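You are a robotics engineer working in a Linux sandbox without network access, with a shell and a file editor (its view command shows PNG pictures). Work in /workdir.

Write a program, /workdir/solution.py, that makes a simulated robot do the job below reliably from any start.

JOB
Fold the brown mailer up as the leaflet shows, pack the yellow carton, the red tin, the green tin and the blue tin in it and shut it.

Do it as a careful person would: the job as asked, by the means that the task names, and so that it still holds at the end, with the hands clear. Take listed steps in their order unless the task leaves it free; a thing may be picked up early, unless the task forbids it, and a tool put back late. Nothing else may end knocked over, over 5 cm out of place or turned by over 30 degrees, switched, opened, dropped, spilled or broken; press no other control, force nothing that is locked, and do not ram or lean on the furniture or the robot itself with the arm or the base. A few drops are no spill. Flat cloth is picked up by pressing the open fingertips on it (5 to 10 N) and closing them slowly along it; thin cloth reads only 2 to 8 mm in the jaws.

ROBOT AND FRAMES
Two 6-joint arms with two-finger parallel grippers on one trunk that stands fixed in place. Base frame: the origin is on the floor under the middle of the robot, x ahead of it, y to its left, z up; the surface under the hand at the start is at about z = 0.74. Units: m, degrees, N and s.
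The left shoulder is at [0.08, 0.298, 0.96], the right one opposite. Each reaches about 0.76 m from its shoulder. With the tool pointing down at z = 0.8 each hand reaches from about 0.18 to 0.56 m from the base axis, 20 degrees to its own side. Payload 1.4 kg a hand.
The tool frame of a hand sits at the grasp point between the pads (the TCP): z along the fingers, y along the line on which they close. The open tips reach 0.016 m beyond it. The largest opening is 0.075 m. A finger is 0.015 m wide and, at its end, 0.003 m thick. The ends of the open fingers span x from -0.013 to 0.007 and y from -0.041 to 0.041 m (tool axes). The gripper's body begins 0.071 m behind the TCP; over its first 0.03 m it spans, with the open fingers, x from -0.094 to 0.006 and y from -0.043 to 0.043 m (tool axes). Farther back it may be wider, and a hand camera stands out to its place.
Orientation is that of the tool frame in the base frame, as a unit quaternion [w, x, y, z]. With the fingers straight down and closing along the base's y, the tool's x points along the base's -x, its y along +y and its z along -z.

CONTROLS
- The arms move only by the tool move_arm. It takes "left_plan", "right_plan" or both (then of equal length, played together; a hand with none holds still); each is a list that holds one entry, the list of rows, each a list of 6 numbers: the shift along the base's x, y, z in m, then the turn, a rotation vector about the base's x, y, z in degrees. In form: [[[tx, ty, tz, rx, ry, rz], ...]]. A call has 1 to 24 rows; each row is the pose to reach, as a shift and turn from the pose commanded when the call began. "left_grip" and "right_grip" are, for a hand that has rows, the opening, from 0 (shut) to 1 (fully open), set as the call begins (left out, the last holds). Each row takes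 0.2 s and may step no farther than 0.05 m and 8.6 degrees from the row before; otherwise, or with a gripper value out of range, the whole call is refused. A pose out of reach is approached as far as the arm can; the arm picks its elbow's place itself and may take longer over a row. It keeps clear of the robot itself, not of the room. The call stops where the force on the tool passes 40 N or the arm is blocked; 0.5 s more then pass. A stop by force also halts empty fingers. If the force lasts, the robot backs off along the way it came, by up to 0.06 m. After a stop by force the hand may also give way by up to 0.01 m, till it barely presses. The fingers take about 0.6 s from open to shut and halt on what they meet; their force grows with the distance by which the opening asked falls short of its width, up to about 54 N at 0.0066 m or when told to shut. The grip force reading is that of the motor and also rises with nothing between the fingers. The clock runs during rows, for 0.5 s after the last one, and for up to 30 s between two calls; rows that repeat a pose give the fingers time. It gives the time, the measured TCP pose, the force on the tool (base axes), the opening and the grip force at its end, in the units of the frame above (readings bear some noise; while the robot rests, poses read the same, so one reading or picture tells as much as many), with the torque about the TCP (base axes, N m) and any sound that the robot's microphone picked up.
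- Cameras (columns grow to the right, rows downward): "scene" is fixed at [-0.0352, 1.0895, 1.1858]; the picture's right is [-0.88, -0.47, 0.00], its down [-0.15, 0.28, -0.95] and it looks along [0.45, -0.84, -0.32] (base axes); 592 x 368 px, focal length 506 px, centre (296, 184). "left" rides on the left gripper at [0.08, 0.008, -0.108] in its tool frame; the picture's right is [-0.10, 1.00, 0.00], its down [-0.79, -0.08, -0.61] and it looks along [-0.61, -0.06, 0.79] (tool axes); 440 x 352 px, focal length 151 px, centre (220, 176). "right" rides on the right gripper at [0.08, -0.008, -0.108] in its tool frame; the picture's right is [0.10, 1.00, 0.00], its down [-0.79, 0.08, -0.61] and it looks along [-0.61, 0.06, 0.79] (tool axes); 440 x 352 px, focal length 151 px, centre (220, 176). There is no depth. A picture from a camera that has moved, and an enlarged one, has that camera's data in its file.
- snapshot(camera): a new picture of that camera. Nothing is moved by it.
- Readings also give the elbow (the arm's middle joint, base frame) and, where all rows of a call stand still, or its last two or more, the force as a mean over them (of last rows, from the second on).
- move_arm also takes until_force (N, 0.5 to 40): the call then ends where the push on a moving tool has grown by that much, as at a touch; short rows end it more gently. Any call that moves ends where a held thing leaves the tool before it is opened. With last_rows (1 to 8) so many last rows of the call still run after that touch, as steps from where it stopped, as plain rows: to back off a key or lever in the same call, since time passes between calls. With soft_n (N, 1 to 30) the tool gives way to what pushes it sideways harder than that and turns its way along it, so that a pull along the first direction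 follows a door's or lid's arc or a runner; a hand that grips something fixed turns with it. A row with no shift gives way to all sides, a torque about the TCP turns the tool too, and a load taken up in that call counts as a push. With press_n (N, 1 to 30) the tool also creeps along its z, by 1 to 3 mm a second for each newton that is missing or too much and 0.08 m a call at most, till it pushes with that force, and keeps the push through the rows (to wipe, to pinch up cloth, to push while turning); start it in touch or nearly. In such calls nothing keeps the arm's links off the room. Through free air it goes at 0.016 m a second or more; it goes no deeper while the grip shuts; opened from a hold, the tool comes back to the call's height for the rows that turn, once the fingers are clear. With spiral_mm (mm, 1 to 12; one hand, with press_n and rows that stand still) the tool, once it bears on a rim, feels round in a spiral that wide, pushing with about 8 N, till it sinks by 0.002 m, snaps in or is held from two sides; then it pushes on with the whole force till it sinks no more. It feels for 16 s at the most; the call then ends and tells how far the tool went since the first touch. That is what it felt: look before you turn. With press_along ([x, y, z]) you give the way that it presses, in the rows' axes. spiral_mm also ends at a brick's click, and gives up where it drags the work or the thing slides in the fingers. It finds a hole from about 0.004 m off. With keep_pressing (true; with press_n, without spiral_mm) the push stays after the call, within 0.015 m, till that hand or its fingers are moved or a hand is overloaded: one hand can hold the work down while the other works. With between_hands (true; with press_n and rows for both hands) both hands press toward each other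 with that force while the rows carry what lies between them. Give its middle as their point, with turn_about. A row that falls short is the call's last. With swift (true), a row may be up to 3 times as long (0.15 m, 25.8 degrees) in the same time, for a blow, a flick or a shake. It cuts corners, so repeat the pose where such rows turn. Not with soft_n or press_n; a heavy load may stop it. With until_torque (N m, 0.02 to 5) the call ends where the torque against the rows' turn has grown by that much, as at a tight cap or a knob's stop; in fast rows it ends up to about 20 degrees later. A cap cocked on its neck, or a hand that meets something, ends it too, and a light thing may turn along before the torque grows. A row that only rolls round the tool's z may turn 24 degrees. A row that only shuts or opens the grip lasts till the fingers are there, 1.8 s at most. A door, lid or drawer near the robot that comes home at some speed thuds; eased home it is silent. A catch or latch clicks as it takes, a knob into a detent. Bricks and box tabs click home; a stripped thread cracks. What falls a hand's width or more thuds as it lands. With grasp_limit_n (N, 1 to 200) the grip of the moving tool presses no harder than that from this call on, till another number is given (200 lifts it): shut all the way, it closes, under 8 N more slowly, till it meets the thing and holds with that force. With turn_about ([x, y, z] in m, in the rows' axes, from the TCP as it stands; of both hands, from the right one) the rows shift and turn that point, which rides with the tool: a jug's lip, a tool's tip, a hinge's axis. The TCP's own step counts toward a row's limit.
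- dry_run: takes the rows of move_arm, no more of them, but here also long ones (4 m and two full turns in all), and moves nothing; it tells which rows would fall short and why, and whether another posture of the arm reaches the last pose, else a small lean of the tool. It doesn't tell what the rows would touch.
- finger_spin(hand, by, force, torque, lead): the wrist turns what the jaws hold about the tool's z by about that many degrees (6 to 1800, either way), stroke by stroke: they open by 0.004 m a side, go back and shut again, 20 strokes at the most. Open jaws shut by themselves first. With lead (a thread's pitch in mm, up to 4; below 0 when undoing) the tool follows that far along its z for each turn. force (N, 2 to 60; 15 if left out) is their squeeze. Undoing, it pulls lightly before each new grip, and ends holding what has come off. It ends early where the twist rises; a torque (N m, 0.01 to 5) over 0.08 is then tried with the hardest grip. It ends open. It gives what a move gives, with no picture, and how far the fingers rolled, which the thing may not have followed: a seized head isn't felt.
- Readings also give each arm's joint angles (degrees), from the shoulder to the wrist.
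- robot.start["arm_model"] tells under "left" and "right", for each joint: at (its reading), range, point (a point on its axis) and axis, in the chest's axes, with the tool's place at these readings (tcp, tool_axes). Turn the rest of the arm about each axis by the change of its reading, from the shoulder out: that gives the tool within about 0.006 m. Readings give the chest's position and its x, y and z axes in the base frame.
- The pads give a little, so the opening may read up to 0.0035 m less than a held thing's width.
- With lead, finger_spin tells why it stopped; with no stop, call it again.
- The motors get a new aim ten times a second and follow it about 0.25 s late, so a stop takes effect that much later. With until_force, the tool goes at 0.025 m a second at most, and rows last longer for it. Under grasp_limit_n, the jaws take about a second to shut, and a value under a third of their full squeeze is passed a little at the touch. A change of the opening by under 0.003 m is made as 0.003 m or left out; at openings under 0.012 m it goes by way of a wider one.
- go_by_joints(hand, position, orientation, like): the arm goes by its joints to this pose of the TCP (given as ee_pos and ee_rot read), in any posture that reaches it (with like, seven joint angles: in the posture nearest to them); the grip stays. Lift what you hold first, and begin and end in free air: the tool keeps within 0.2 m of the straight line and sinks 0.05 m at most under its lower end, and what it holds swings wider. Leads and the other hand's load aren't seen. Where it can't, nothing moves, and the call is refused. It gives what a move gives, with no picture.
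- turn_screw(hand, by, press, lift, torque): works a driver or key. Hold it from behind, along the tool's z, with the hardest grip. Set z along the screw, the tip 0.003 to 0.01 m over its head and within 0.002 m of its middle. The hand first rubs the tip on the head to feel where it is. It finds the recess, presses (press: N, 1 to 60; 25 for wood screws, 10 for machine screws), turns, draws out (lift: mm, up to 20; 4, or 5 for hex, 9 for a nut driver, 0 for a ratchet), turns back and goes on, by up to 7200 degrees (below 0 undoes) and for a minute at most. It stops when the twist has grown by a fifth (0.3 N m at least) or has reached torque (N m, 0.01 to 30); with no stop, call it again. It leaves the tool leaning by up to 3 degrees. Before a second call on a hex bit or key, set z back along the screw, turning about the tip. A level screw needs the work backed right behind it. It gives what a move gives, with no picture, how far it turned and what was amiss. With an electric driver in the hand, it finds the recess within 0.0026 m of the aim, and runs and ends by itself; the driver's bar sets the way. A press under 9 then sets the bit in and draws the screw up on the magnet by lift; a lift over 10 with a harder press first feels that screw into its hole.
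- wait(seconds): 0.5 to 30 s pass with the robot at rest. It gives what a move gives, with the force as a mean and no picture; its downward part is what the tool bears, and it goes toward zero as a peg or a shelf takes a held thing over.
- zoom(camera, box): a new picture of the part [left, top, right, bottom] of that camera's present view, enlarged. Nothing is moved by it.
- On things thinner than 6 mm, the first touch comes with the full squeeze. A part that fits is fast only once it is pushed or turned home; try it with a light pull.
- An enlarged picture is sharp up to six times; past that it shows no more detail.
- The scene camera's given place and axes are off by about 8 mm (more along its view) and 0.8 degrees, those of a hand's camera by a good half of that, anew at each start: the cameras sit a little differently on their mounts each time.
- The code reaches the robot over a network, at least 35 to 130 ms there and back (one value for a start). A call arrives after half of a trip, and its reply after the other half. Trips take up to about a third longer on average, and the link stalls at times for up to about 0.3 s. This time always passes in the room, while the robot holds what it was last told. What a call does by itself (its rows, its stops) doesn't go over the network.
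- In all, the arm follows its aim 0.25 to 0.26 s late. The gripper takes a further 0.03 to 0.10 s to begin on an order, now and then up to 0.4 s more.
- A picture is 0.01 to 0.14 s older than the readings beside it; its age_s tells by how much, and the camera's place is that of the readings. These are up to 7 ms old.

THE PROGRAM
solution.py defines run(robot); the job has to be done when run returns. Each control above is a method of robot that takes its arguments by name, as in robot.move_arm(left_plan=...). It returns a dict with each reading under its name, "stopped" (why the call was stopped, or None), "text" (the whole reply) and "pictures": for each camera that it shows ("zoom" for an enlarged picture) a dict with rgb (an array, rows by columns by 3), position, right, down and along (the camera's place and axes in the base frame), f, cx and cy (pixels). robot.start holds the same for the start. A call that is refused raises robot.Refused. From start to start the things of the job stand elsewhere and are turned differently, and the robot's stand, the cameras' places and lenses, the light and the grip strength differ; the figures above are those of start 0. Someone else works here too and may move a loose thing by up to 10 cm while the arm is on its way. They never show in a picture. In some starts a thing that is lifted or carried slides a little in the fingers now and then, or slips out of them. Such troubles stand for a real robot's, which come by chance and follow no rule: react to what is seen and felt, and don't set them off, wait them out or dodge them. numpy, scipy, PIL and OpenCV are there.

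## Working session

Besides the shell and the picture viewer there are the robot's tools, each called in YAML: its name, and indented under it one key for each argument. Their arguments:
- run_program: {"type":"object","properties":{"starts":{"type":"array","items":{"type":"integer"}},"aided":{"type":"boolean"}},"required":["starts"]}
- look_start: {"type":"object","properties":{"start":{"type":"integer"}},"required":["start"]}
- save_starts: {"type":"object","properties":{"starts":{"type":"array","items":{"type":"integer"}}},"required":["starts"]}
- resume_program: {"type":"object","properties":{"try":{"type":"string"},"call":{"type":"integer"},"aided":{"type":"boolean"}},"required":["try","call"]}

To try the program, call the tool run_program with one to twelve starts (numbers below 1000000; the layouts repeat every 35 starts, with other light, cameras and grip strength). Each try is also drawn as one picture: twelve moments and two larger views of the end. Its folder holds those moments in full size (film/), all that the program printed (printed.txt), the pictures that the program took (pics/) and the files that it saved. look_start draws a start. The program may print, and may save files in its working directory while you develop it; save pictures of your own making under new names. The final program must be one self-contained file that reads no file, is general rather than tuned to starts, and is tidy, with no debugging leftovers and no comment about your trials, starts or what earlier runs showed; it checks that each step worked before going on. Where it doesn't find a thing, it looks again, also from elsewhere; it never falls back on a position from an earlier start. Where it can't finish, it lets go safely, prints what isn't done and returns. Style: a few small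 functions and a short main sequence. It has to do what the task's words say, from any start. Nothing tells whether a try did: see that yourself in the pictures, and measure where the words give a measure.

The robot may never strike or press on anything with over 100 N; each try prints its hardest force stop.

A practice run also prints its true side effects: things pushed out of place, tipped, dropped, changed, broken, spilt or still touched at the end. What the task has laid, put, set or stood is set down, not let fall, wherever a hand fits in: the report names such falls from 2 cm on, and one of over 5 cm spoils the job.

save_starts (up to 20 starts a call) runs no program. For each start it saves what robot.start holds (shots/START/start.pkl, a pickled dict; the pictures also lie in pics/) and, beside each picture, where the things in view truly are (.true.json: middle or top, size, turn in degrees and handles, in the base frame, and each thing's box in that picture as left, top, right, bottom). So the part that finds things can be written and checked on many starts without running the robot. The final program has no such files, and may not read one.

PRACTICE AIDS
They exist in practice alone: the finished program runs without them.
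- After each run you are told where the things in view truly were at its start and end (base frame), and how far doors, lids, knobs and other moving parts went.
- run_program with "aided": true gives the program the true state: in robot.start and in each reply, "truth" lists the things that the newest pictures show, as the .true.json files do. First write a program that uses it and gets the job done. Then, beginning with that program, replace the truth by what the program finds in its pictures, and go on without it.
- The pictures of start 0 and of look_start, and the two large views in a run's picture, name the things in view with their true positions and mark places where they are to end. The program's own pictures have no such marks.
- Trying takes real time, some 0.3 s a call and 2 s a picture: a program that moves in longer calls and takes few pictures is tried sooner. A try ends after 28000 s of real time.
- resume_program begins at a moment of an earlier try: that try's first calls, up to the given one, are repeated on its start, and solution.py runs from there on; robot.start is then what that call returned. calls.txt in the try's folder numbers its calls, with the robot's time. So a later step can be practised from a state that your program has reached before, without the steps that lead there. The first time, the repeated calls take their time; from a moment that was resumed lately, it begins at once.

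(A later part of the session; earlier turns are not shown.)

run_program:
  starts: [32,33,34,211,214,217,220,223,226,229,232,238]

```text
start 32: the program ran to its end; ended at 2215 s after 1271 calls; force stops 0; side effects: none; picture: runs/113_start32/film.png
truly, at the start (base frame, m): brown mailer middle [0.353, 0.008, 0.741], turned -88.0 degrees; yellow carton middle [0.554, -0.187, 0.751], turned 23.0 degrees; brown mailer inside top [0.357, 0.008, 0.743], turned -88.0 degrees; red tin middle [0.293, 0.411, 0.75], turned 39.0 degrees; green tin middle [0.258, 0.314, 0.75], turned 8.0 degrees; blue tin middle [0.315, -0.323, 0.75], turned 1.0 degrees; brown mailer left inner wall middle [0.346, 0.215, 0.741], turned to 0.0 degrees (shut 90.0, open 0.0); brown mailer right outer wall middle [0.357, -0.128, 0.741], turned to 0.0 degrees (shut 90.0, open 0.0); brown mailer right front ear middle [0.262, -0.124, 0.741], turned to -0.0 degrees (shut 90.0, open 0.0); brown mailer left wall top middle [0.347, 0.179, 0.741], turned to 0.0 degrees (shut 90.0, open 0.0); brown mailer right wall top middle [0.359, -0.164, 0.741], turned to 0.0 degrees (shut 90.0, open 0.0); brown mailer left outer wall middle [0.348, 0.144, 0.741], turned to 0.0 degrees (shut 90.0, open 0.0); brown mailer right inner wall middle [0.36, -0.199, 0.741], turned to 0.0 degrees (shut 90.0, open 0.0); brown mailer left back ear middle [0.444, 0.139, 0.741], turned to 0.0 degrees (shut 90.0, open 0.0); brown mailer front wall middle [0.257, 0.005, 0.741], turned to 0.0 degrees (shut 90.0, open 0.0); brown mailer right back ear middle [0.452, -0.118, 0.741], turned to 0.0 degrees (shut 90.0, open 0.0)
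truly, at the end (base frame, m): brown mailer middle [0.482, -0.065, 0.741], turned -95.0 degrees; yellow carton middle [0.473, -0.138, 0.754], turned -4.0 degrees; brown mailer inside top [0.486, -0.065, 0.743], turned -95.0 degrees; red tin middle [0.505, -0.036, 0.753], turned -26.0 degrees; green tin middle [0.46, 0.003, 0.753], turned -72.0 degrees; blue tin middle [0.454, -0.069, 0.753], turned 22.0 degrees; brown mailer right lid wing middle [0.503, -0.183, 0.861], turned to -1.3 degrees (shut 90.0, open 0.0); brown mailer right wall top middle [0.474, -0.165, 0.806], turned to 92.5 degrees (shut 90.0, open 0.0); brown mailer right outer wall middle [0.474, -0.168, 0.774], turned to 89.6 degrees (shut 90.0, open 0.0); leaflet middle [0.574, 0.422, 0.873], turned -73.0 degrees; brown mailer right inner wall middle [0.474, -0.161, 0.774], turned to 86.8 degrees (shut 90.0, open 0.0); brown mailer tuck flap middle [0.452, -0.062, 0.912], turned to 60.9 degrees (shut 90.0, open 0.0); brown mailer left lid wing middle [0.522, 0.048, 0.861], turned to -1.2 degrees (shut 90.0, open 0.0); brown mailer left wall top middle [0.491, 0.035, 0.806], turned to 92.3 degrees (shut 90.0, open 0.0); brown mailer front wall middle [0.419, -0.06, 0.774], turned to 90.0 degrees (shut 90.0, open 0.0); brown mailer lid middle [0.513, -0.068, 0.86], turned to 29.9 degrees (shut 90.0, open 0.0)
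truly, parts that move: brown mailer left inner wall turns from 90 (shut) to 0 (open) degrees: 0 at the start, -0.1 to 106.4 on the way, 87.1 at the end; brown mailer right outer wall turns from 90 (shut) to 0 (open) degrees: 0 at the start, -0.2 to 90.5 on the way, 89.6 at the end; brown mailer right front ear turns from 90 (shut) to 0 (open) degrees: -0 at the start, -22.7 to 156.3 on the way, 89.6 at the end; brown mailer left wall top turns from 90 (shut) to 0 (open) degrees: 0 at the start, -0.7 to 98.9 on the way, 92.3 at the end; brown mailer right wall top turns from 90 (shut) to 0 (open) degrees: 0 at the start, 0 to 98.8 on the way, 92.5 at the end; brown mailer left outer wall turns from 90 (shut) to 0 (open) degrees: 0 at the start, -0.2 to 90.4 on the way, 89.6 at the end; brown mailer right inner wall turns from 90 (shut) to 0 (open) degrees: 0 at the start, -0.1 to 110.5 on the way, 86.8 at the end; brown mailer left back ear turns from 90 (shut) to 0 (open) degrees: 0 at the start, -40.8 to 148.8 on the way, 89.6 at the end
Stopped, as there is no room to fold the left wing. Not done: shutting it.

start 33: the program ran to its end; ended at 1987 s after 1075 calls; force stops 0; side effects: sp hearts was dropped, not set down; green tin was let fall 6 cm into its place; picture: runs/113_start33/film.png
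truly, at the start (base frame, m): brown mailer middle [0.384, 0.073, 0.741], turned -87.0 degrees; yellow carton middle [0.326, -0.258, 0.751], turned -120.0 degrees; brown mailer inside top [0.388, 0.074, 0.743], turned -87.0 degrees; red tin middle [0.308, 0.429, 0.75], turned 118.0 degrees; green tin middle [0.241, 0.318, 0.75], turned -169.0 degrees; blue tin middle [0.328, -0.376, 0.75], turned 123.0 degrees; brown mailer left front ear middle [0.281, 0.196, 0.741], turned to -0.0 degrees (shut 90.0, open 0.0); brown mailer left wall top middle [0.374, 0.245, 0.741], turned to 0.0 degrees (shut 90.0, open 0.0); brown mailer left outer wall middle [0.376, 0.209, 0.741], turned to 0.0 degrees (shut 90.0, open 0.0); brown mailer left inner wall middle [0.372, 0.28, 0.741], turned to 0.0 degrees (shut 90.0, open 0.0); brown mailer right front ear middle [0.296, -0.061, 0.741], turned to 0.0 degrees (shut 90.0, open 0.0); brown mailer left back ear middle [0.471, 0.207, 0.741], turned to 0.0 degrees (shut 90.0, open 0.0); brown mailer right outer wall middle [0.392, -0.062, 0.742], turned to 0.0 degrees (shut 90.0, open 0.0); brown mailer front wall middle [0.288, 0.068, 0.741], turned to 0.0 degrees (shut 90.0, open 0.0); brown mailer right wall top middle [0.394, -0.098, 0.742], turned to 0.0 degrees (shut 90.0, open 0.0); brown mailer right inner wall middle [0.396, -0.133, 0.742], turned to 0.0 degrees (shut 90.0, open 0.0)
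truly, at the end (base frame, m): brown mailer middle [0.379, -0.155, 0.741], turned -94.0 degrees; yellow carton middle [0.366, -0.208, 0.754], turned 176.0 degrees; brown mailer inside top [0.383, -0.156, 0.743], turned -94.0 degrees; red tin middle [0.401, -0.131, 0.753], turned 40.0 degrees; green tin middle [0.329, 0.293, 0.75], turned -40.0 degrees; blue tin middle [0.322, -0.644, 0.75], turned 126.0 degrees; brown mailer right lid wing middle [0.439, -0.276, 0.87], turned to -2.2 degrees (shut 90.0, open 0.0); brown mailer right wall top middle [0.373, -0.255, 0.807], turned to 87.6 degrees (shut 90.0, open 0.0); brown mailer right outer wall middle [0.373, -0.259, 0.774], turned to 89.6 degrees (shut 90.0, open 0.0); brown mailer right inner wall middle [0.373, -0.252, 0.775], turned to 91.8 degrees (shut 90.0, open 0.0); brown mailer right back ear middle [0.408, -0.258, 0.773], turned to 89.6 degrees (shut 90.0, open 0.0); brown mailer tuck flap middle [0.449, -0.16, 0.96], turned to -0.9 degrees (shut 90.0, open 0.0); brown mailer lid middle [0.446, -0.16, 0.869], turned to -1.1 degrees (shut 90.0, open 0.0); brown mailer front wall middle [0.316, -0.151, 0.774], turned to 90.1 degrees (shut 90.0, open 0.0); leaflet middle [0.522, 0.493, 0.873], turned -87.0 degrees; brown mailer back wall middle [0.444, -0.16, 0.774], turned to 89.4 degrees (shut 90.0, open 0.0)
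truly, parts that move: brown mailer left front ear turns from 90 (shut) to 0 (open) degrees: -0 at the start, -44.3 to 149.1 on the way, 89.6 at the end; brown mailer left wall top turns from 90 (shut) to 0 (open) degrees: 0 at the start, -0.4 to 94.7 on the way, 93.2 at the end; brown mailer left outer wall turns from 90 (shut) to 0 (open) degrees: 0 at the start, -0.2 to 90.9 on the way, 89.6 at the end; brown mailer left inner wall turns from 90 (shut) to 0 (open) degrees: 0 at the start, 0 to 108 on the way, 86.2 at the end; brown mailer right front ear turns from 90 (shut) to 0 (open) degrees: 0 at the start, -23.4 to 152.9 on the way, 89.6 at the end; brown mailer left back ear turns from 90 (shut) to 0 (open) degrees: 0 at the start, -36.6 to 152.9 on the way, 89.6 at the end; brown mailer right outer wall turns from 90 (shut) to 0 (open) degrees: 0 at the start, -0.6 to 90.4 on the way, 89.6 at the end; brown mailer front wall turns from 90 (shut) to 0 (open) degrees: 0 at the start, 0 to 150.9 on the way, 90.1 at the end
Stopped, as the green tin is nowhere to be seen. Not done: packing it, shutting it.

start 34: the program ran to its end; ended at 2226 s after 1258 calls; force stops 1, the hardest at 40 N; side effects: none; picture: runs/113_start34/film.png
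truly, at the start (base frame, m): brown mailer middle [0.332, 0.033, 0.741], turned -77.0 degrees; yellow carton middle [0.549, -0.283, 0.751], turned 25.0 degrees; brown mailer inside top [0.336, 0.033, 0.743], turned -77.0 degrees; red tin middle [0.247, 0.37, 0.75], turned -1.0 degrees; green tin middle [0.439, 0.276, 0.75], turned 99.0 degrees; blue tin middle [0.424, -0.244, 0.75], turned -46.0 degrees; brown mailer left outer wall middle [0.301, 0.165, 0.741], turned to 0.0 degrees (shut 90.0, open 0.0); brown mailer right outer wall middle [0.363, -0.1, 0.741], turned to 0.0 degrees (shut 90.0, open 0.0); brown mailer right front ear middle [0.268, -0.114, 0.741], turned to -0.0 degrees (shut 90.0, open 0.0); brown mailer right wall top middle [0.371, -0.135, 0.741], turned to 0.0 degrees (shut 90.0, open 0.0); brown mailer left wall top middle [0.293, 0.2, 0.741], turned to 0.0 degrees (shut 90.0, open 0.0); brown mailer left front ear middle [0.21, 0.136, 0.741], turned to -0.0 degrees (shut 90.0, open 0.0); brown mailer left back ear middle [0.396, 0.179, 0.741], turned to 0.0 degrees (shut 90.0, open 0.0); brown mailer right inner wall middle [0.379, -0.169, 0.741], turned to 0.0 degrees (shut 90.0, open 0.0); brown mailer left inner wall middle [0.285, 0.234, 0.741], turned to 0.0 degrees (shut 90.0, open 0.0); brown mailer front wall middle [0.238, 0.011, 0.741], turned to 0.0 degrees (shut 90.0, open 0.0)
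truly, at the end (base frame, m): brown mailer middle [0.348, -0.025, 0.741], turned -129.0 degrees; brown mailer left wall top middle [0.411, 0.053, 0.806], turned to 91.4 degrees (shut 90.0, open 0.0); brown mailer right wall top middle [0.286, -0.103, 0.806], turned to 92.3 degrees (shut 90.0, open 0.0); brown mailer left lid wing middle [0.404, 0.044, 0.78], turned to 97.7 degrees (shut 90.0, open 0.0); brown mailer left outer wall middle [0.413, 0.056, 0.774], turned to 89.6 degrees (shut 90.0, open 0.0); brown mailer lid middle [0.348, -0.025, 0.804], turned to 90.9 degrees (shut 90.0, open 0.0); brown mailer left inner wall middle [0.408, 0.05, 0.774], turned to 88.0 degrees (shut 90.0, open 0.0); brown mailer right lid wing middle [0.291, -0.097, 0.78], turned to 90.9 degrees (shut 90.0, open 0.0); brown mailer front wall middle [0.298, 0.015, 0.774], turned to 89.2 degrees (shut 90.0, open 0.0); brown mailer tuck flap middle [0.3, 0.013, 0.773], turned to 88.7 degrees (shut 90.0, open 0.0); brown mailer right outer wall middle [0.284, -0.106, 0.774], turned to 89.6 degrees (shut 90.0, open 0.0); brown mailer right inner wall middle [0.288, -0.1, 0.774], turned to 87.0 degrees (shut 90.0, open 0.0); brown mailer back wall middle [0.398, -0.065, 0.774], turned to 91.2 degrees (shut 90.0, open 0.0)
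truly, parts that move: brown mailer left outer wall turns from 90 (shut) to 0 (open) degrees: 0 at the start, -0.2 to 90.4 on the way, 89.6 at the end; brown mailer right outer wall turns from 90 (shut) to 0 (open) degrees: 0 at the start, -0.2 to 90.4 on the way, 89.6 at the end; brown mailer right front ear turns from 90 (shut) to 0 (open) degrees: -0 at the start, -23 to 152.4 on the way, 89.6 at the end; brown mailer right wall top turns from 90 (shut) to 0 (open) degrees: 0 at the start, -0.1 to 99.4 on the way, 92.3 at the end; brown mailer left wall top turns from 90 (shut) to 0 (open) degrees: 0 at the start, -1.8 to 99 on the way, 91.4 at the end; brown mailer left front ear turns from 90 (shut) to 0 (open) degrees: -0 at the start, -43.6 to 151.1 on the way, 89.6 at the end; brown mailer left back ear turns from 90 (shut) to 0 (open) degrees: 0 at the start, -42.1 to 150.4 on the way, 89.6 at the end; brown mailer right inner wall turns from 90 (shut) to 0 (open) degrees: 0 at the start, -0.2 to 105.7 on the way, 87 at the end

start 211: the program ran to its end; ended at 2283 s after 1314 calls; force stops 1, the hardest at 40 N; side effects: none; picture: runs/113_start211/film.png
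truly, at the start (base frame, m): brown mailer middle [0.426, 0.153, 0.741], turned -103.0 degrees; yellow carton middle [0.611, -0.138, 0.751], turned -60.0 degrees; brown mailer inside top [0.43, 0.152, 0.743], turned -103.0 degrees; red tin middle [0.585, 0.323, 0.75], turned -95.0 degrees; green tin middle [0.581, 0.423, 0.75], turned -136.0 degrees; blue tin middle [0.497, -0.311, 0.75], turned -94.0 degrees; brown mailer front wall middle [0.332, 0.176, 0.741], turned to 0.0 degrees (shut 90.0, open 0.0); brown mailer left front ear middle [0.363, 0.3, 0.741], turned to -0.0 degrees (shut 90.0, open 0.0); brown mailer left outer wall middle [0.457, 0.286, 0.741], turned to 0.0 degrees (shut 90.0, open 0.0); brown mailer right front ear middle [0.303, 0.05, 0.741], turned to -0.0 degrees (shut 90.0, open 0.0); brown mailer left wall top middle [0.465, 0.32, 0.741], turned to 0.0 degrees (shut 90.0, open 0.0); brown mailer right outer wall middle [0.394, 0.021, 0.741], turned to 0.0 degrees (shut 90.0, open 0.0); brown mailer back wall middle [0.52, 0.131, 0.741], turned to -0.0 degrees (shut 90.0, open 0.0); brown mailer left inner wall middle [0.474, 0.355, 0.741], turned to 0.0 degrees (shut 90.0, open 0.0); brown mailer left back ear middle [0.548, 0.256, 0.741], turned to 0.0 degrees (shut 90.0, open 0.0); brown mailer right wall top middle [0.386, -0.014, 0.741], turned to 0.0 degrees (shut 90.0, open 0.0)
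truly, at the end (base frame, m): brown mailer left wall top middle [0.427, 0.045, 0.806], turned to 92.2 degrees (shut 90.0, open 0.0); brown mailer right wall top middle [0.299, -0.109, 0.806], turned to 92.6 degrees (shut 90.0, open 0.0); brown mailer left lid wing middle [0.421, 0.038, 0.78], turned to 93.7 degrees (shut 90.0, open 0.0); brown mailer lid middle [0.363, -0.032, 0.804], turned to 90.9 degrees (shut 90.0, open 0.0); brown mailer front wall middle [0.313, 0.009, 0.774], turned to 89.2 degrees (shut 90.0, open 0.0); brown mailer left inner wall middle [0.424, 0.042, 0.774], turned to 87.2 degrees (shut 90.0, open 0.0); brown mailer left outer wall middle [0.429, 0.048, 0.774], turned to 89.6 degrees (shut 90.0, open 0.0); brown mailer right lid wing middle [0.305, -0.102, 0.78], turned to 92.3 degrees (shut 90.0, open 0.0); brown mailer right outer wall middle [0.297, -0.111, 0.774], turned to 89.6 degrees (shut 90.0, open 0.0); brown mailer right inner wall middle [0.301, -0.106, 0.774], turned to 86.8 degrees (shut 90.0, open 0.0); brown mailer back wall middle [0.412, -0.072, 0.774], turned to 91.2 degrees (shut 90.0, open 0.0)
truly, parts that move: brown mailer front wall turns from 90 (shut) to 0 (open) degrees: 0 at the start, 0 to 150 on the way, 89.2 at the end; brown mailer left front ear turns from 90 (shut) to 0 (open) degrees: -0 at the start, -41 to 146.6 on the way, 89.6 at the end; brown mailer left outer wall turns from 90 (shut) to 0 (open) degrees: 0 at the start, -0.2 to 90.6 on the way, 89.6 at the end; brown mailer right front ear turns from 90 (shut) to 0 (open) degrees: -0 at the start, -21.2 to 147.2 on the way, 89.6 at the end; brown mailer left wall top turns from 90 (shut) to 0 (open) degrees: 0 at the start, -0.7 to 97.8 on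 the way, 92.2 at the end; brown mailer right outer wall turns from 90 (shut) to 0 (open) degrees: 0 at the start, -0.2 to 90.4 on the way, 89.6 at the end; brown mailer back wall turns from 90 (shut) to 0 (open) degrees: -0 at the start, -0.1 to 146.9 on the way, 91.2 at the end; brown mailer left inner wall turns from 90 (shut) to 0 (open) degrees: 0 at the start, -0.1 to 106.5 on the way, 87.2 at the end

start 214: the program ran to its end; ended at 2113 s after 1207 calls; force stops 0; side effects: none; picture: runs/113_start214/film.png
truly, at the start (base frame, m): brown mailer middle [0.424, -0.016, 0.741], turned -122.0 degrees; yellow carton middle [0.609, -0.336, 0.751], turned 12.0 degrees; brown mailer inside top [0.428, -0.018, 0.743], turned -122.0 degrees; red tin middle [0.519, 0.417, 0.75], turned 119.0 degrees; green tin middle [0.523, 0.294, 0.75], turned 30.0 degrees; blue tin middle [0.473, -0.329, 0.75], turned 128.0 degrees; brown mailer right outer wall middle [0.351, -0.131, 0.741], turned to 0.0 degrees (shut 90.0, open 0.0); brown mailer right front ear middle [0.275, -0.074, 0.741], turned to -0.0 degrees (shut 90.0, open 0.0); brown mailer right wall top middle [0.332, -0.161, 0.741], turned to 0.0 degrees (shut 90.0, open 0.0); brown mailer right inner wall middle [0.313, -0.191, 0.741], turned to 0.0 degrees (shut 90.0, open 0.0); brown mailer right back ear middle [0.436, -0.176, 0.741], turned to 0.0 degrees (shut 90.0, open 0.0); brown mailer front wall middle [0.343, 0.036, 0.741], turned to 0.0 degrees (shut 90.0, open 0.0); brown mailer left front ear middle [0.413, 0.144, 0.741], turned to -0.0 degrees (shut 90.0, open 0.0); brown mailer back wall middle [0.506, -0.068, 0.741], turned to -0.0 degrees (shut 90.0, open 0.0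); brown mailer right lid wing middle [0.525, -0.217, 0.741], turned to 0.0 degrees (shut 90.0, open 0.0); brown mailer left outer wall middle [0.497, 0.099, 0.741], turned to 0.0 degrees (shut 90.0, open 0.0)
truly, at the end (base frame, m): brown mailer middle [0.342, -0.024, 0.741], turned -129.0 degrees; brown mailer left wall top middle [0.405, 0.053, 0.806], turned to 91.5 degrees (shut 90.0, open 0.0); brown mailer right wall top middle [0.278, -0.102, 0.806], turned to 92.5 degrees (shut 90.0, open 0.0); brown mailer left outer wall middle [0.407, 0.056, 0.774], turned to 89.6 degrees (shut 90.0, open 0.0); brown mailer left lid wing middle [0.399, 0.046, 0.78], turned to 93.6 degrees (shut 90.0, open 0.0); brown mailer left inner wall middle [0.403, 0.051, 0.774], turned to 87.8 degrees (shut 90.0, open 0.0); brown mailer right lid wing middle [0.284, -0.095, 0.78], turned to 89.8 degrees (shut 90.0, open 0.0); brown mailer right outer wall middle [0.276, -0.104, 0.774], turned to 89.6 degrees (shut 90.0, open 0.0); brown mailer right inner wall middle [0.281, -0.099, 0.774], turned to 86.9 degrees (shut 90.0, open 0.0); brown mailer back wall middle [0.391, -0.064, 0.774], turned to 91.2 degrees (shut 90.0, open 0.0); brown mailer lid middle [0.342, -0.024, 0.804], turned to 90.9 degrees (shut 90.0, open 0.0); brown mailer front wall middle [0.292, 0.017, 0.774], turned to 89.2 degrees (shut 90.0, open 0.0); brown mailer tuck flap middle [0.294, 0.015, 0.773], turned to 88.7 degrees (shut 90.0, open 0.0); leaflet middle [0.771, 0.372, 0.873], turned -91.0 degrees
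truly, parts that move: brown mailer right outer wall turns from 90 (shut) to 0 (open) degrees: 0 at the start, -0.3 to 90.4 on the way, 89.6 at the end; brown mailer right front ear turns from 90 (shut) to 0 (open) degrees: -0 at the start, -22.8 to 147.5 on the way, 89.6 at the end; brown mailer right wall top turns from 90 (shut) to 0 (open) degrees: 0 at the start, -2.9 to 99 on the way, 92.5 at the end; brown mailer right inner wall turns from 90 (shut) to 0 (open) degrees: 0 at the start, -0.4 to 105.6 on the way, 86.9 at the end; brown mailer right back ear turns from 90 (shut) to 0 (open) degrees: 0 at the start, -32 to 152.7 on the way, 89.6 at the end; brown mailer front wall turns from 90 (shut) to 0 (open) degrees: 0 at the start, 0 to 150.6 on the way, 89.2 at the end; brown mailer left front ear turns from 90 (shut) to 0 (open) degrees: -0 at the start, -43.2 to 151.3 on the way, 89.6 at the end; brown mailer back wall turns from 90 (shut) to 0 (open) degrees: -0 at the start, -0.6 to 148.9 on the way, 91.2 at the end

start 217: the program ran to its end; ended at 2294 s after 1256 calls; force stops 0; side effects: none; picture: runs/113_start217/film.png
truly, at the start (base frame, m): brown mailer middle [0.283, -0.076, 0.741], turned -122.0 degrees; yellow carton middle [0.206, -0.376, 0.751], turned 113.0 degrees; brown mailer inside top [0.287, -0.078, 0.743], turned -122.0 degrees; red tin middle [0.274, 0.206, 0.75], turned -175.0 degrees; green tin middle [0.417, 0.22, 0.75], turned -131.0 degrees; blue tin middle [0.289, -0.523, 0.75], turned 92.0 degrees; brown mailer left front ear middle [0.27, 0.084, 0.741], turned to -0.0 degrees (shut 90.0, open 0.0); brown mailer left outer wall middle [0.355, 0.04, 0.741], turned to 0.0 degrees (shut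 90.0, open 0.0); brown mailer front wall middle [0.202, -0.025, 0.741], turned to 0.0 degrees (shut 90.0, open 0.0); brown mailer left wall top middle [0.374, 0.07, 0.741], turned to 0.0 degrees (shut 90.0, open 0.0); brown mailer right back ear middle [0.296, -0.235, 0.741], turned to 0.0 degrees (shut 90.0, open 0.0); brown mailer right lid wing middle [0.385, -0.276, 0.741], turned to 0.0 degrees (shut 90.0, open 0.0); brown mailer left inner wall middle [0.393, 0.1, 0.741], turned to 0.0 degrees (shut 90.0, open 0.0); brown mailer left back ear middle [0.432, -0.017, 0.741], turned to 0.0 degrees (shut 90.0, open 0.0); brown mailer back wall middle [0.365, -0.127, 0.741], turned to -0.0 degrees (shut 90.0, open 0.0); brown mailer right wall top middle [0.193, -0.222, 0.741], turned to 0.0 degrees (shut 90.0, open 0.0)
truly, at the end (base frame, m): brown mailer middle [0.357, -0.038, 0.741], turned -131.0 degrees; brown mailer left wall top middle [0.422, 0.038, 0.807], turned to 89.0 degrees (shut 90.0, open 0.0); brown mailer left front ear middle [0.395, 0.062, 0.773], turned to 89.6 degrees (shut 90.0, open 0.0); brown mailer left lid wing middle [0.416, 0.031, 0.78], turned to 93.7 degrees (shut 90.0, open 0.0); brown mailer left outer wall middle [0.425, 0.041, 0.774], turned to 89.6 degrees (shut 90.0, open 0.0); brown mailer left inner wall middle [0.42, 0.035, 0.775], turned to 90.4 degrees (shut 90.0, open 0.0); brown mailer lid middle [0.357, -0.038, 0.804], turned to 91.0 degrees (shut 90.0, open 0.0); brown mailer right wall top middle [0.292, -0.114, 0.806], turned to 93.3 degrees (shut 90.0, open 0.0); brown mailer front wall middle [0.308, 0.004, 0.774], turned to 89.2 degrees (shut 90.0, open 0.0); brown mailer tuck flap middle [0.31, 0.002, 0.773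], turned to 88.7 degrees (shut 90.0, open 0.0); brown mailer right lid wing middle [0.298, -0.106, 0.78], turned to 94.4 degrees (shut 90.0, open 0.0); brown mailer right outer wall middle [0.29, -0.116, 0.774], turned to 89.6 degrees (shut 90.0, open 0.0); brown mailer right inner wall middle [0.294, -0.111, 0.774], turned to 86.1 degrees (shut 90.0, open 0.0); brown mailer back wall middle [0.405, -0.079, 0.774], turned to 91.2 degrees (shut 90.0, open 0.0); leaflet middle [0.62, 0.265, 0.873], turned -95.0 degrees
truly, parts that move: brown mailer left front ear turns from 90 (shut) to 0 (open) degrees: -0 at the start, -59.3 to 149.3 on the way, 89.6 at the end; brown mailer left outer wall turns from 90 (shut) to 0 (open) degrees: 0 at the start, -0.2 to 90.4 on the way, 89.6 at the end; brown mailer front wall turns from 90 (shut) to 0 (open) degrees: 0 at the start, 0 to 155.1 on the way, 89.2 at the end; brown mailer left wall top turns from 90 (shut) to 0 (open) degrees: 0 at the start, -0.5 to 92.7 on the way, 89 at the end; brown mailer right back ear turns from 90 (shut) to 0 (open) degrees: 0 at the start, -44.1 to 155.2 on the way, 89.6 at the end; brown mailer right lid wing turns from 90 (shut) to 0 (open) degrees: 0 at the start, -23.9 to 158.7 on the way, 94.4 at the end; brown mailer left inner wall turns from 90 (shut) to 0 (open) degrees: 0 at the start, -0.1 to 107.2 on the way, 90.4 at the end; brown mailer left back ear turns from 90 (shut) to 0 (open) degrees: 0 at the start, -44.5 to 153 on the way, 89.6 at the end

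start 220: the program ran to its end; ended at 2067 s after 1166 calls; force stops 0; side effects: none; picture: runs/113_start220/film.png
truly, at the start (base frame, m): brown mailer middle [0.449, 0.02, 0.741], turned -98.0 degrees; yellow carton middle [0.553, -0.351, 0.751], turned -172.0 degrees; brown mailer inside top [0.453, 0.02, 0.743], turned -98.0 degrees; red tin middle [0.322, 0.293, 0.75], turned 35.0 degrees; green tin middle [0.507, 0.404, 0.75], turned -163.0 degrees; blue tin middle [0.302, -0.232, 0.75], turned 132.0 degrees; brown mailer right front ear middle [0.337, -0.094, 0.741], turned to -0.0 degrees (shut 90.0, open 0.0); brown mailer right outer wall middle [0.43, -0.115, 0.741], turned to 0.0 degrees (shut 90.0, open 0.0); brown mailer right wall top middle [0.425, -0.15, 0.741], turned to 0.0 degrees (shut 90.0, open 0.0); brown mailer left front ear middle [0.372, 0.161, 0.741], turned to -0.0 degrees (shut 90.0, open 0.0); brown mailer right inner wall middle [0.42, -0.185, 0.741], turned to 0.0 degrees (shut 90.0, open 0.0); brown mailer front wall middle [0.353, 0.034, 0.741], turned to 0.0 degrees (shut 90.0, open 0.0); brown mailer left outer wall middle [0.468, 0.155, 0.741], turned to 0.0 degrees (shut 90.0, open 0.0); brown mailer left wall top middle [0.472, 0.19, 0.741], turned to 0.0 degrees (shut 90.0, open 0.0); brown mailer right back ear middle [0.525, -0.12, 0.741], turned to 0.0 degrees (shut 90.0, open 0.0); brown mailer left inner wall middle [0.477, 0.225, 0.741], turned to 0.0 degrees (shut 90.0, open 0.0)
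truly, at the end (base frame, m): brown mailer middle [0.36, -0.026, 0.741], turned -129.0 degrees; brown mailer left wall top middle [0.423, 0.051, 0.806], turned to 91.5 degrees (shut 90.0, open 0.0); brown mailer left front ear middle [0.396, 0.074, 0.773], turned to 89.6 degrees (shut 90.0, open 0.0); brown mailer right wall top middle [0.296, -0.104, 0.806], turned to 91.5 degrees (shut 90.0, open 0.0); brown mailer left outer wall middle [0.426, 0.054, 0.774], turned to 89.6 degrees (shut 90.0, open 0.0); brown mailer left lid wing middle [0.417, 0.043, 0.78], turned to 95.5 degrees (shut 90.0, open 0.0); brown mailer left inner wall middle [0.421, 0.048, 0.774], turned to 87.9 degrees (shut 90.0, open 0.0); brown mailer right lid wing middle [0.302, -0.097, 0.78], turned to 90.8 degrees (shut 90.0, open 0.0); brown mailer right outer wall middle [0.294, -0.106, 0.774], turned to 89.6 degrees (shut 90.0, open 0.0); brown mailer right inner wall middle [0.298, -0.101, 0.774], turned to 87.8 degrees (shut 90.0, open 0.0); brown mailer lid middle [0.36, -0.026, 0.804], turned to 90.9 degrees (shut 90.0, open 0.0); brown mailer back wall middle [0.409, -0.066, 0.774], turned to 91.2 degrees (shut 90.0, open 0.0); brown mailer front wall middle [0.31, 0.015, 0.774], turned to 89.2 degrees (shut 90.0, open 0.0); brown mailer tuck flap middle [0.312, 0.013, 0.773], turned to 88.7 degrees (shut 90.0, open 0.0); leaflet middle [0.685, 0.435, 0.873], turned -88.0 degrees
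truly, parts that move: brown mailer right front ear turns from 90 (shut) to 0 (open) degrees: -0 at the start, -29.2 to 145.8 on the way, 89.6 at the end; brown mailer right outer wall turns from 90 (shut) to 0 (open) degrees: 0 at the start, -0.2 to 90.4 on the way, 89.6 at the end; brown mailer right wall top turns from 90 (shut) to 0 (open) degrees: 0 at the start, -0.1 to 99.5 on the way, 91.5 at the end; brown mailer left front ear turns from 90 (shut) to 0 (open) degrees: -0 at the start, -53.6 to 149.1 on the way, 89.6 at the end; brown mailer right inner wall turns from 90 (shut) to 0 (open) degrees: 0 at the start, -0.1 to 109.8 on the way, 87.8 at the end; brown mailer front wall turns from 90 (shut) to 0 (open) degrees: 0 at the start, 0 to 153.4 on the way, 89.2 at the end; brown mailer left outer wall turns from 90 (shut) to 0 (open) degrees: 0 at the start, -0.2 to 90.7 on the way, 89.6 at the end; brown mailer left wall top turns from 90 (shut) to 0 (open) degrees: 0 at the start, -0.6 to 98.5 on the way, 91.5 at the end

start 223: the program ran to its end; ended at 2516 s after 1474 calls; force stops 1, the hardest at 40 N; side effects: none; picture: runs/113_start223/film.png
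truly, at the start (base frame, m): brown mailer middle [0.27, 0.081, 0.741], turned -102.0 degrees; yellow carton middle [0.552, -0.126, 0.751], turned 24.0 degrees; brown mailer inside top [0.274, 0.08, 0.743], turned -102.0 degrees; red tin middle [0.342, 0.406, 0.75], turned -31.0 degrees; green tin middle [0.445, 0.379, 0.75], turned 160.0 degrees; blue tin middle [0.306, -0.299, 0.75], turned 116.0 degrees; brown mailer left wall top middle [0.307, 0.249, 0.741], turned to 0.0 degrees (shut 90.0, open 0.0); brown mailer left inner wall middle [0.314, 0.284, 0.741], turned to 0.0 degrees (shut 90.0, open 0.0); brown mailer left outer wall middle [0.299, 0.214, 0.741], turned to 0.0 degrees (shut 90.0, open 0.0); brown mailer right outer wall middle [0.241, -0.052, 0.741], turned to 0.0 degrees (shut 90.0, open 0.0); brown mailer right wall top middle [0.233, -0.087, 0.741], turned to 0.0 degrees (shut 90.0, open 0.0); brown mailer right back ear middle [0.335, -0.065, 0.741], turned to 0.0 degrees (shut 90.0, open 0.0); brown mailer right inner wall middle [0.225, -0.121, 0.741], turned to 0.0 degrees (shut 90.0, open 0.0); brown mailer left front ear middle [0.204, 0.227, 0.741], turned to -0.0 degrees (shut 90.0, open 0.0); brown mailer left back ear middle [0.39, 0.186, 0.741], turned to 0.0 degrees (shut 90.0, open 0.0); brown mailer right front ear middle [0.149, -0.024, 0.741], turned to -0.0 degrees (shut 90.0, open 0.0)
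truly, at the end (base frame, m): brown mailer left wall top middle [0.423, 0.052, 0.807], turned to 86.0 degrees (shut 90.0, open 0.0); brown mailer right wall top middle [0.294, -0.102, 0.806], turned to 92.2 degrees (shut 90.0, open 0.0); brown mailer left outer wall middle [0.426, 0.054, 0.774], turned to 89.6 degrees (shut 90.0, open 0.0); brown mailer left lid wing middle [0.417, 0.044, 0.78], turned to 95.5 degrees (shut 90.0, open 0.0); brown mailer left inner wall middle [0.421, 0.049, 0.775], turned to 93.4 degrees (shut 90.0, open 0.0); brown mailer right lid wing middle [0.3, -0.094, 0.78], turned to 92.9 degrees (shut 90.0, open 0.0); brown mailer right outer wall middle [0.292, -0.104, 0.774], turned to 89.6 degrees (shut 90.0, open 0.0); brown mailer right inner wall middle [0.297, -0.099, 0.774], turned to 87.1 degrees (shut 90.0, open 0.0); brown mailer back wall middle [0.407, -0.066, 0.774], turned to 91.2 degrees (shut 90.0, open 0.0); brown mailer lid middle [0.359, -0.025, 0.804], turned to 90.9 degrees (shut 90.0, open 0.0); brown mailer front wall middle [0.31, 0.017, 0.774], turned to 89.2 degrees (shut 90.0, open 0.0); brown mailer tuck flap middle [0.312, 0.015, 0.773], turned to 88.7 degrees (shut 90.0, open 0.0); leaflet middle [0.613, 0.488, 0.873], turned -85.0 degrees
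truly, parts that move: brown mailer left wall top turns from 90 (shut) to 0 (open) degrees: 0 at the start, -3.9 to 87.6 on the way, 86 at the end; brown mailer left inner wall turns from 90 (shut) to 0 (open) degrees: 0 at the start, -0.1 to 104.4 on the way, 93.4 at the end; brown mailer left outer wall turns from 90 (shut) to 0 (open) degrees: 0 at the start, -0.3 to 91.5 on the way, 89.6 at the end; brown mailer right outer wall turns from 90 (shut) to 0 (open) degrees: 0 at the start, -0.2 to 90.4 on the way, 89.6 at the end; brown mailer right wall top turns from 90 (shut) to 0 (open) degrees: 0 at the start, -0.2 to 99.3 on the way, 92.2 at the end; brown mailer right back ear turns from 90 (shut) to 0 (open) degrees: 0 at the start, -41.4 to 150.1 on the way, 89.6 at the end; brown mailer right inner wall turns from 90 (shut) to 0 (open) degrees: 0 at the start, 0 to 107.8 on the way, 87.1 at the end; brown mailer left front ear turns from 90 (shut) to 0 (open) degrees: -0 at the start, -62.7 to 152.2 on the way, 89.6 at the end

start 226: the program ran to its end; ended at 2321 s after 1266 calls; force stops 0; side effects: none; picture: runs/113_start226/film.png
truly, at the start (base frame, m): brown mailer middle [0.273, 0.024, 0.741], turned -109.0 degrees; yellow carton middle [0.391, -0.291, 0.751], turned 123.0 degrees; brown mailer inside top [0.277, 0.023, 0.743], turned -109.0 degrees; red tin middle [0.209, 0.271, 0.75], turned -143.0 degrees; green tin middle [0.327, 0.313, 0.75], turned -129.0 degrees; blue tin middle [0.492, -0.257, 0.75], turned 37.0 degrees; brown mailer left wall top middle [0.33, 0.186, 0.741], turned to 0.0 degrees (shut 90.0, open 0.0); brown mailer left outer wall middle [0.318, 0.152, 0.741], turned to 0.0 degrees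 (shut 90.0, open 0.0); brown mailer left back ear middle [0.406, 0.114, 0.741], turned to 0.0 degrees (shut 90.0, open 0.0); brown mailer left inner wall middle [0.342, 0.22, 0.741], turned to 0.0 degrees (shut 90.0, open 0.0); brown mailer left front ear middle [0.226, 0.177, 0.741], turned to -0.0 degrees (shut 90.0, open 0.0); brown mailer right outer wall middle [0.228, -0.104, 0.741], turned to 0.0 degrees (shut 90.0, open 0.0); brown mailer right back ear middle [0.321, -0.129, 0.741], turned to 0.0 degrees (shut 90.0, open 0.0); brown mailer left lid wing middle [0.493, 0.07, 0.741], turned to 0.0 degrees (shut 90.0, open 0.0); brown mailer right wall top middle [0.216, -0.138, 0.741], turned to 0.0 degrees (shut 90.0, open 0.0); brown mailer back wall middle [0.365, -0.008, 0.741], turned to -0.0 degrees (shut 90.0, open 0.0)
truly, at the end (base frame, m): brown mailer middle [0.365, -0.017, 0.741], turned -129.0 degrees; brown mailer left wall top middle [0.428, 0.061, 0.806], turned to 92.3 degrees (shut 90.0, open 0.0); brown mailer right wall top middle [0.302, -0.095, 0.806], turned to 92.6 degrees (shut 90.0, open 0.0); brown mailer left front ear middle [0.4, 0.084, 0.773], turned to 89.6 degrees (shut 90.0, open 0.0); brown mailer front wall middle [0.315, 0.024, 0.774], turned to 89.2 degrees (shut 90.0, open 0.0); brown mailer tuck flap middle [0.317, 0.022, 0.773], turned to 88.7 degrees (shut 90.0, open 0.0); brown mailer left lid wing middle [0.422, 0.054, 0.78], turned to 93.2 degrees (shut 90.0, open 0.0); brown mailer lid middle [0.365, -0.017, 0.804], turned to 90.9 degrees (shut 90.0, open 0.0); brown mailer right lid wing middle [0.307, -0.088, 0.78], turned to 90.7 degrees (shut 90.0, open 0.0); brown mailer left inner wall middle [0.425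, 0.058, 0.774], turned to 87.1 degrees (shut 90.0, open 0.0); brown mailer left outer wall middle [0.43, 0.064, 0.774], turned to 89.6 degrees (shut 90.0, open 0.0); brown mailer right outer wall middle [0.3, -0.097, 0.774], turned to 89.6 degrees (shut 90.0, open 0.0); brown mailer right inner wall middle [0.304, -0.092, 0.774], turned to 86.8 degrees (shut 90.0, open 0.0); brown mailer back wall middle [0.414, -0.056, 0.774], turned to 91.2 degrees (shut 90.0, open 0.0); leaflet middle [0.572, 0.411, 0.873], turned -80.0 degrees
truly, parts that move: brown mailer left wall top turns from 90 (shut) to 0 (open) degrees: 0 at the start, -0.5 to 98.9 on the way, 92.3 at the end; brown mailer left outer wall turns from 90 (shut) to 0 (open) degrees: 0 at the start, -0.2 to 90.4 on the way, 89.6 at the end; brown mailer left back ear turns from 90 (shut) to 0 (open) degrees: 0 at the start, -41.3 to 153.7 on the way, 89.6 at the end; brown mailer left inner wall turns from 90 (shut) to 0 (open) degrees: 0 at the start, -0.1 to 103.9 on the way, 87.1 at the end; brown mailer left front ear turns from 90 (shut) to 0 (open) degrees: -0 at the start, -54.1 to 152.4 on the way, 89.6 at the end; brown mailer right outer wall turns from 90 (shut) to 0 (open) degrees: 0 at the start, -0.3 to 90.5 on the way, 89.6 at the end; brown mailer right back ear turns from 90 (shut) to 0 (open) degrees: 0 at the start, -41.3 to 156.7 on the way, 89.6 at the end; brown mailer left lid wing turns from 90 (shut) to 0 (open) degrees: 0 at the start, 0 to 157 on the way, 93.2 at the end

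start 229: the program ran to its end; ended at 2258 s after 1295 calls; force stops 1, the hardest at 40 N; side effects: none; picture: runs/113_start229/film.png
truly, at the start (base frame, m): brown mailer middle [0.439, -0.025, 0.741], turned -106.0 degrees; yellow carton middle [0.516, -0.301, 0.751], turned 102.0 degrees; brown mailer inside top [0.443, -0.026, 0.743], turned -106.0 degrees; red tin middle [0.448, 0.313, 0.75], turned 35.0 degrees; green tin middle [0.438, 0.482, 0.75], turned -42.0 degrees; blue tin middle [0.317, -0.322, 0.75], turned 8.0 degrees; brown mailer right front ear middle [0.313, -0.123, 0.741], turned to -0.0 degrees (shut 90.0, open 0.0); brown mailer right outer wall middle [0.402, -0.156, 0.741], turned to 0.0 degrees (shut 90.0, open 0.0); brown mailer front wall middle [0.347, 0.001, 0.741], turned to 0.0 degrees (shut 90.0, open 0.0); brown mailer right wall top middle [0.393, -0.19, 0.741], turned to 0.0 degrees (shut 90.0, open 0.0); brown mailer left front ear middle [0.382, 0.125, 0.741], turned to -0.0 degrees (shut 90.0, open 0.0); brown mailer right inner wall middle [0.383, -0.224, 0.741], turned to 0.0 degrees (shut 90.0, open 0.0); brown mailer left inner wall middle [0.495, 0.175, 0.741], turned to 0.0 degrees (shut 90.0, open 0.0); brown mailer left wall top middle [0.486, 0.141, 0.741], turned to 0.0 degrees (shut 90.0, open 0.0); brown mailer left outer wall middle [0.476, 0.106, 0.741], turned to 0.0 degrees (shut 90.0, open 0.0); brown mailer right back ear middle [0.496, -0.175, 0.741], turned to 0.0 degrees (shut 90.0, open 0.0)
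truly, at the end (base frame, m): brown mailer middle [0.357, -0.031, 0.741], turned -130.0 degrees; brown mailer right wall top middle [0.292, -0.107, 0.806], turned to 92.8 degrees (shut 90.0, open 0.0); brown mailer left wall top middle [0.421, 0.046, 0.807], turned to 90.3 degrees (shut 90.0, open 0.0); brown mailer left front ear middle [0.394, 0.069, 0.773], turned to 89.6 degrees (shut 90.0, open 0.0); brown mailer right lid wing middle [0.297, -0.101, 0.78], turned to 91.0 degrees (shut 90.0, open 0.0); brown mailer front wall middle [0.307, 0.011, 0.774], turned to 89.2 degrees (shut 90.0, open 0.0); brown mailer right outer wall middle [0.29, -0.11, 0.774], turned to 89.6 degrees (shut 90.0, open 0.0); brown mailer tuck flap middle [0.31, 0.009, 0.773], turned to 88.8 degrees (shut 90.0, open 0.0); brown mailer right inner wall middle [0.294, -0.104, 0.774], turned to 86.6 degrees (shut 90.0, open 0.0); brown mailer lid middle [0.357, -0.031, 0.804], turned to 90.8 degrees (shut 90.0, open 0.0); brown mailer left lid wing middle [0.415, 0.038, 0.78], turned to 93.2 degrees (shut 90.0, open 0.0); brown mailer left inner wall middle [0.419, 0.043, 0.774], turned to 89.0 degrees (shut 90.0, open 0.0); brown mailer left outer wall middle [0.423, 0.048, 0.774], turned to 89.6 degrees (shut 90.0, open 0.0); brown mailer back wall middle [0.405, -0.072, 0.774], turned to 91.2 degrees (shut 90.0, open 0.0)
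truly, parts that move: brown mailer right front ear turns from 90 (shut) to 0 (open) degrees: -0 at the start, -25 to 144.5 on the way, 89.6 at the end; brown mailer right outer wall turns from 90 (shut) to 0 (open) degrees: 0 at the start, -0.2 to 90.4 on the way, 89.6 at the end; brown mailer front wall turns from 90 (shut) to 0 (open) degrees: 0 at the start, 0 to 151.5 on the way, 89.2 at the end; brown mailer right wall top turns from 90 (shut) to 0 (open) degrees: 0 at the start, -0.2 to 99.4 on the way, 92.8 at the end; brown mailer left front ear turns from 90 (shut) to 0 (open) degrees: -0 at the start, -46.8 to 150.8 on the way, 89.6 at the end; brown mailer right inner wall turns from 90 (shut) to 0 (open) degrees: 0 at the start, 0 to 107 on the way, 86.6 at the end; brown mailer left inner wall turns from 90 (shut) to 0 (open) degrees: 0 at the start, -0.1 to 106.4 on the way, 89 at the end; brown mailer left wall top turns from 90 (shut) to 0 (open) degrees: 0 at the start, -0.4 to 93.7 on the way, 90.3 at the end

start 232: the program ran to its end; ended at 2208 s after 1235 calls; force stops 0; side effects: none; picture: runs/113_start232/film.png
truly, at the start (base frame, m): brown mailer middle [0.372, 0.097, 0.741], turned -107.0 degrees; yellow carton middle [0.558, -0.29, 0.751], turned 75.0 degrees; brown mailer inside top [0.376, 0.096, 0.743], turned -107.0 degrees; red tin middle [0.36, 0.386, 0.75], turned 165.0 degrees; green tin middle [0.547, 0.335, 0.75], turned -111.0 degrees; blue tin middle [0.411, -0.246, 0.75], turned -88.0 degrees; brown mailer right wall top middle [0.322, -0.067, 0.741], turned to 0.0 degrees (shut 90.0, open 0.0); brown mailer right front ear middle [0.243, 0.002, 0.741], turned to -0.0 degrees (shut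 90.0, open 0.0); brown mailer right outer wall middle [0.332, -0.033, 0.741], turned to 0.0 degrees (shut 90.0, open 0.0); brown mailer left front ear middle [0.319, 0.248, 0.741], turned to -0.0 degrees (shut 90.0, open 0.0); brown mailer right inner wall middle [0.311, -0.101, 0.741], turned to 0.0 degrees (shut 90.0, open 0.0); brown mailer left outer wall middle [0.412, 0.227, 0.741], turned to 0.0 degrees (shut 90.0, open 0.0); brown mailer left wall top middle [0.422, 0.261, 0.741], turned to 0.0 degrees (shut 90.0, open 0.0); brown mailer front wall middle [0.28, 0.125, 0.741], turned to 0.0 degrees (shut 90.0, open 0.0); brown mailer left inner wall middle [0.433, 0.295, 0.741], turned to 0.0 degrees (shut 90.0, open 0.0); brown mailer right back ear middle [0.425, -0.054, 0.741], turned to 0.0 degrees (shut 90.0, open 0.0)
truly, at the end (base frame, m): brown mailer middle [0.363, -0.028, 0.741], turned -130.0 degrees; brown mailer left wall top middle [0.428, 0.048, 0.806], turned to 91.8 degrees (shut 90.0, open 0.0); brown mailer right wall top middle [0.299, -0.105, 0.806], turned to 92.9 degrees (shut 90.0, open 0.0); brown mailer left front ear middle [0.401, 0.071, 0.773], turned to 89.6 degrees (shut 90.0, open 0.0); brown mailer left lid wing middle [0.423, 0.042, 0.78], turned to 89.5 degrees (shut 90.0, open 0.0); brown mailer left outer wall middle [0.43, 0.051, 0.774], turned to 89.6 degrees (shut 90.0, open 0.0); brown mailer left inner wall middle [0.426, 0.045, 0.774], turned to 87.6 degrees (shut 90.0, open 0.0); brown mailer right lid wing middle [0.305, -0.098, 0.78], turned to 93.5 degrees (shut 90.0, open 0.0); brown mailer right outer wall middle [0.296, -0.107, 0.774], turned to 89.6 degrees (shut 90.0, open 0.0); brown mailer right inner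 wall middle [0.301, -0.102, 0.774], turned to 86.4 degrees (shut 90.0, open 0.0); brown mailer lid middle [0.364, -0.029, 0.804], turned to 90.9 degrees (shut 90.0, open 0.0); brown mailer back wall middle [0.412, -0.069, 0.774], turned to 91.2 degrees (shut 90.0, open 0.0); brown mailer front wall middle [0.314, 0.013, 0.774], turned to 89.2 degrees (shut 90.0, open 0.0); brown mailer tuck flap middle [0.317, 0.011, 0.773], turned to 88.7 degrees (shut 90.0, open 0.0)
truly, parts that move: brown mailer right wall top turns from 90 (shut) to 0 (open) degrees: 0 at the start, -1.6 to 99 on the way, 92.9 at the end; brown mailer right front ear turns from 90 (shut) to 0 (open) degrees: -0 at the start, -28.5 to 150.2 on the way, 89.6 at the end; brown mailer right outer wall turns from 90 (shut) to 0 (open) degrees: 0 at the start, -0.2 to 90.4 on the way, 89.6 at the end; brown mailer left front ear turns from 90 (shut) to 0 (open) degrees: -0 at the start, -52.4 to 153.2 on the way, 89.6 at the end; brown mailer right inner wall turns from 90 (shut) to 0 (open) degrees: 0 at the start, -0.1 to 101.1 on the way, 86.4 at the end; brown mailer left outer wall turns from 90 (shut) to 0 (open) degrees: 0 at the start, -0.2 to 90.5 on the way, 89.6 at the end; brown mailer left wall top turns from 90 (shut) to 0 (open) degrees: 0 at the start, -2.2 to 98.5 on the way, 91.8 at the end; brown mailer front wall turns from 90 (shut) to 0 (open) degrees: 0 at the start, 0 to 153.1 on the way, 89.2 at the end

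start 238: the program ran to its end; ended at 2343 s after 1266 calls; force stops 0; side effects: none; picture: runs/113_start238/film.png
truly, at the start (base frame, m): brown mailer middle [0.32, -0.071, 0.741], turned -62.0 degrees; yellow carton middle [0.304, -0.309, 0.751], turned -6.0 degrees; brown mailer inside top [0.324, -0.069, 0.743], turned -62.0 degrees; red tin middle [0.292, 0.203, 0.75], turned -132.0 degrees; green tin middle [0.288, 0.309, 0.75], turned 45.0 degrees; blue tin middle [0.324, -0.457, 0.75], turned 167.0 degrees; brown mailer left outer wall middle [0.256, 0.049, 0.741], turned to 0.0 degrees (shut 90.0, open 0.0); brown mailer left wall top middle [0.239, 0.08, 0.741], turned to 0.0 degrees (shut 90.0, open 0.0); brown mailer left inner wall middle [0.222, 0.111, 0.741], turned to 0.0 degrees (shut 90.0, open 0.0); brown mailer left back ear middle [0.343, 0.088, 0.741], turned to 0.0 degrees (shut 90.0, open 0.0); brown mailer left front ear middle [0.175, -0.003, 0.741], turned to -0.0 degrees (shut 90.0, open 0.0); brown mailer right front ear middle [0.297, -0.229, 0.741], turned to -0.0 degrees (shut 90.0, open 0.0); brown mailer back wall middle [0.405, -0.025, 0.741], turned to -0.0 degrees (shut 90.0, open 0.0); brown mailer right outer wall middle [0.385, -0.191, 0.741], turned to 0.0 degrees (shut 90.0, open 0.0); brown mailer right wall top middle [0.402, -0.222, 0.741], turned to 0.0 degrees (shut 90.0, open 0.0); brown mailer front wall middle [0.236, -0.117, 0.741], turned to 0.0 degrees (shut 90.0, open 0.0)
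truly, at the end (base frame, m): brown mailer middle [0.361, -0.023, 0.741], turned -128.0 degrees; brown mailer right wall top middle [0.299, -0.102, 0.806], turned to 93.2 degrees (shut 90.0, open 0.0); brown mailer left wall top middle [0.422, 0.056, 0.806], turned to 91.5 degrees (shut 90.0, open 0.0); brown mailer right lid wing middle [0.305, -0.095, 0.78], turned to 92.9 degrees (shut 90.0, open 0.0); brown mailer right outer wall middle [0.297, -0.105, 0.774], turned to 89.6 degrees (shut 90.0, open 0.0); brown mailer right inner wall middle [0.301, -0.099, 0.774], turned to 86.1 degrees (shut 90.0, open 0.0); brown mailer left lid wing middle [0.417, 0.048, 0.78], turned to 93.4 degrees (shut 90.0, open 0.0); brown mailer lid middle [0.361, -0.023, 0.804], turned to 90.9 degrees (shut 90.0, open 0.0); brown mailer left outer wall middle [0.425, 0.058, 0.774], turned to 89.6 degrees (shut 90.0, open 0.0); brown mailer left inner wall middle [0.42, 0.053, 0.774], turned to 87.9 degrees (shut 90.0, open 0.0); brown mailer front wall middle [0.31, 0.016, 0.774], turned to 89.2 degrees (shut 90.0, open 0.0); brown mailer tuck flap middle [0.312, 0.015, 0.773], turned to 88.7 degrees (shut 90.0, open 0.0); brown mailer back wall middle [0.411, -0.062, 0.774], turned to 91.2 degrees (shut 90.0, open 0.0); leaflet middle [0.595, 0.402, 0.873], turned -100.0 degrees
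truly, parts that move: brown mailer left outer wall turns from 90 (shut) to 0 (open) degrees: 0 at the start, -0.2 to 91.1 on the way, 89.6 at the end; brown mailer left wall top turns from 90 (shut) to 0 (open) degrees: 0 at the start, -0.6 to 94.4 on the way, 91.5 at the end; brown mailer left inner wall turns from 90 (shut) to 0 (open) degrees: 0 at the start, -0.1 to 110.7 on the way, 87.9 at the end; brown mailer left back ear turns from 90 (shut) to 0 (open) degrees: 0 at the start, -40.6 to 152.8 on the way, 89.6 at the end; brown mailer left front ear turns from 90 (shut) to 0 (open) degrees: -0 at the start, -43.4 to 152.4 on the way, 89.6 at the end; brown mailer right front ear turns from 90 (shut) to 0 (open) degrees: -0 at the start, -43.4 to 154 on the way, 89.6 at the end; brown mailer back wall turns from 90 (shut) to 0 (open) degrees: -0 at the start, -0.3 to 150.9 on the way, 91.2 at the end; brown mailer right outer wall turns from 90 (shut) to 0 (open) degrees: 0 at the start, -0.2 to 90.4 on the way, 89.6 at the end
```

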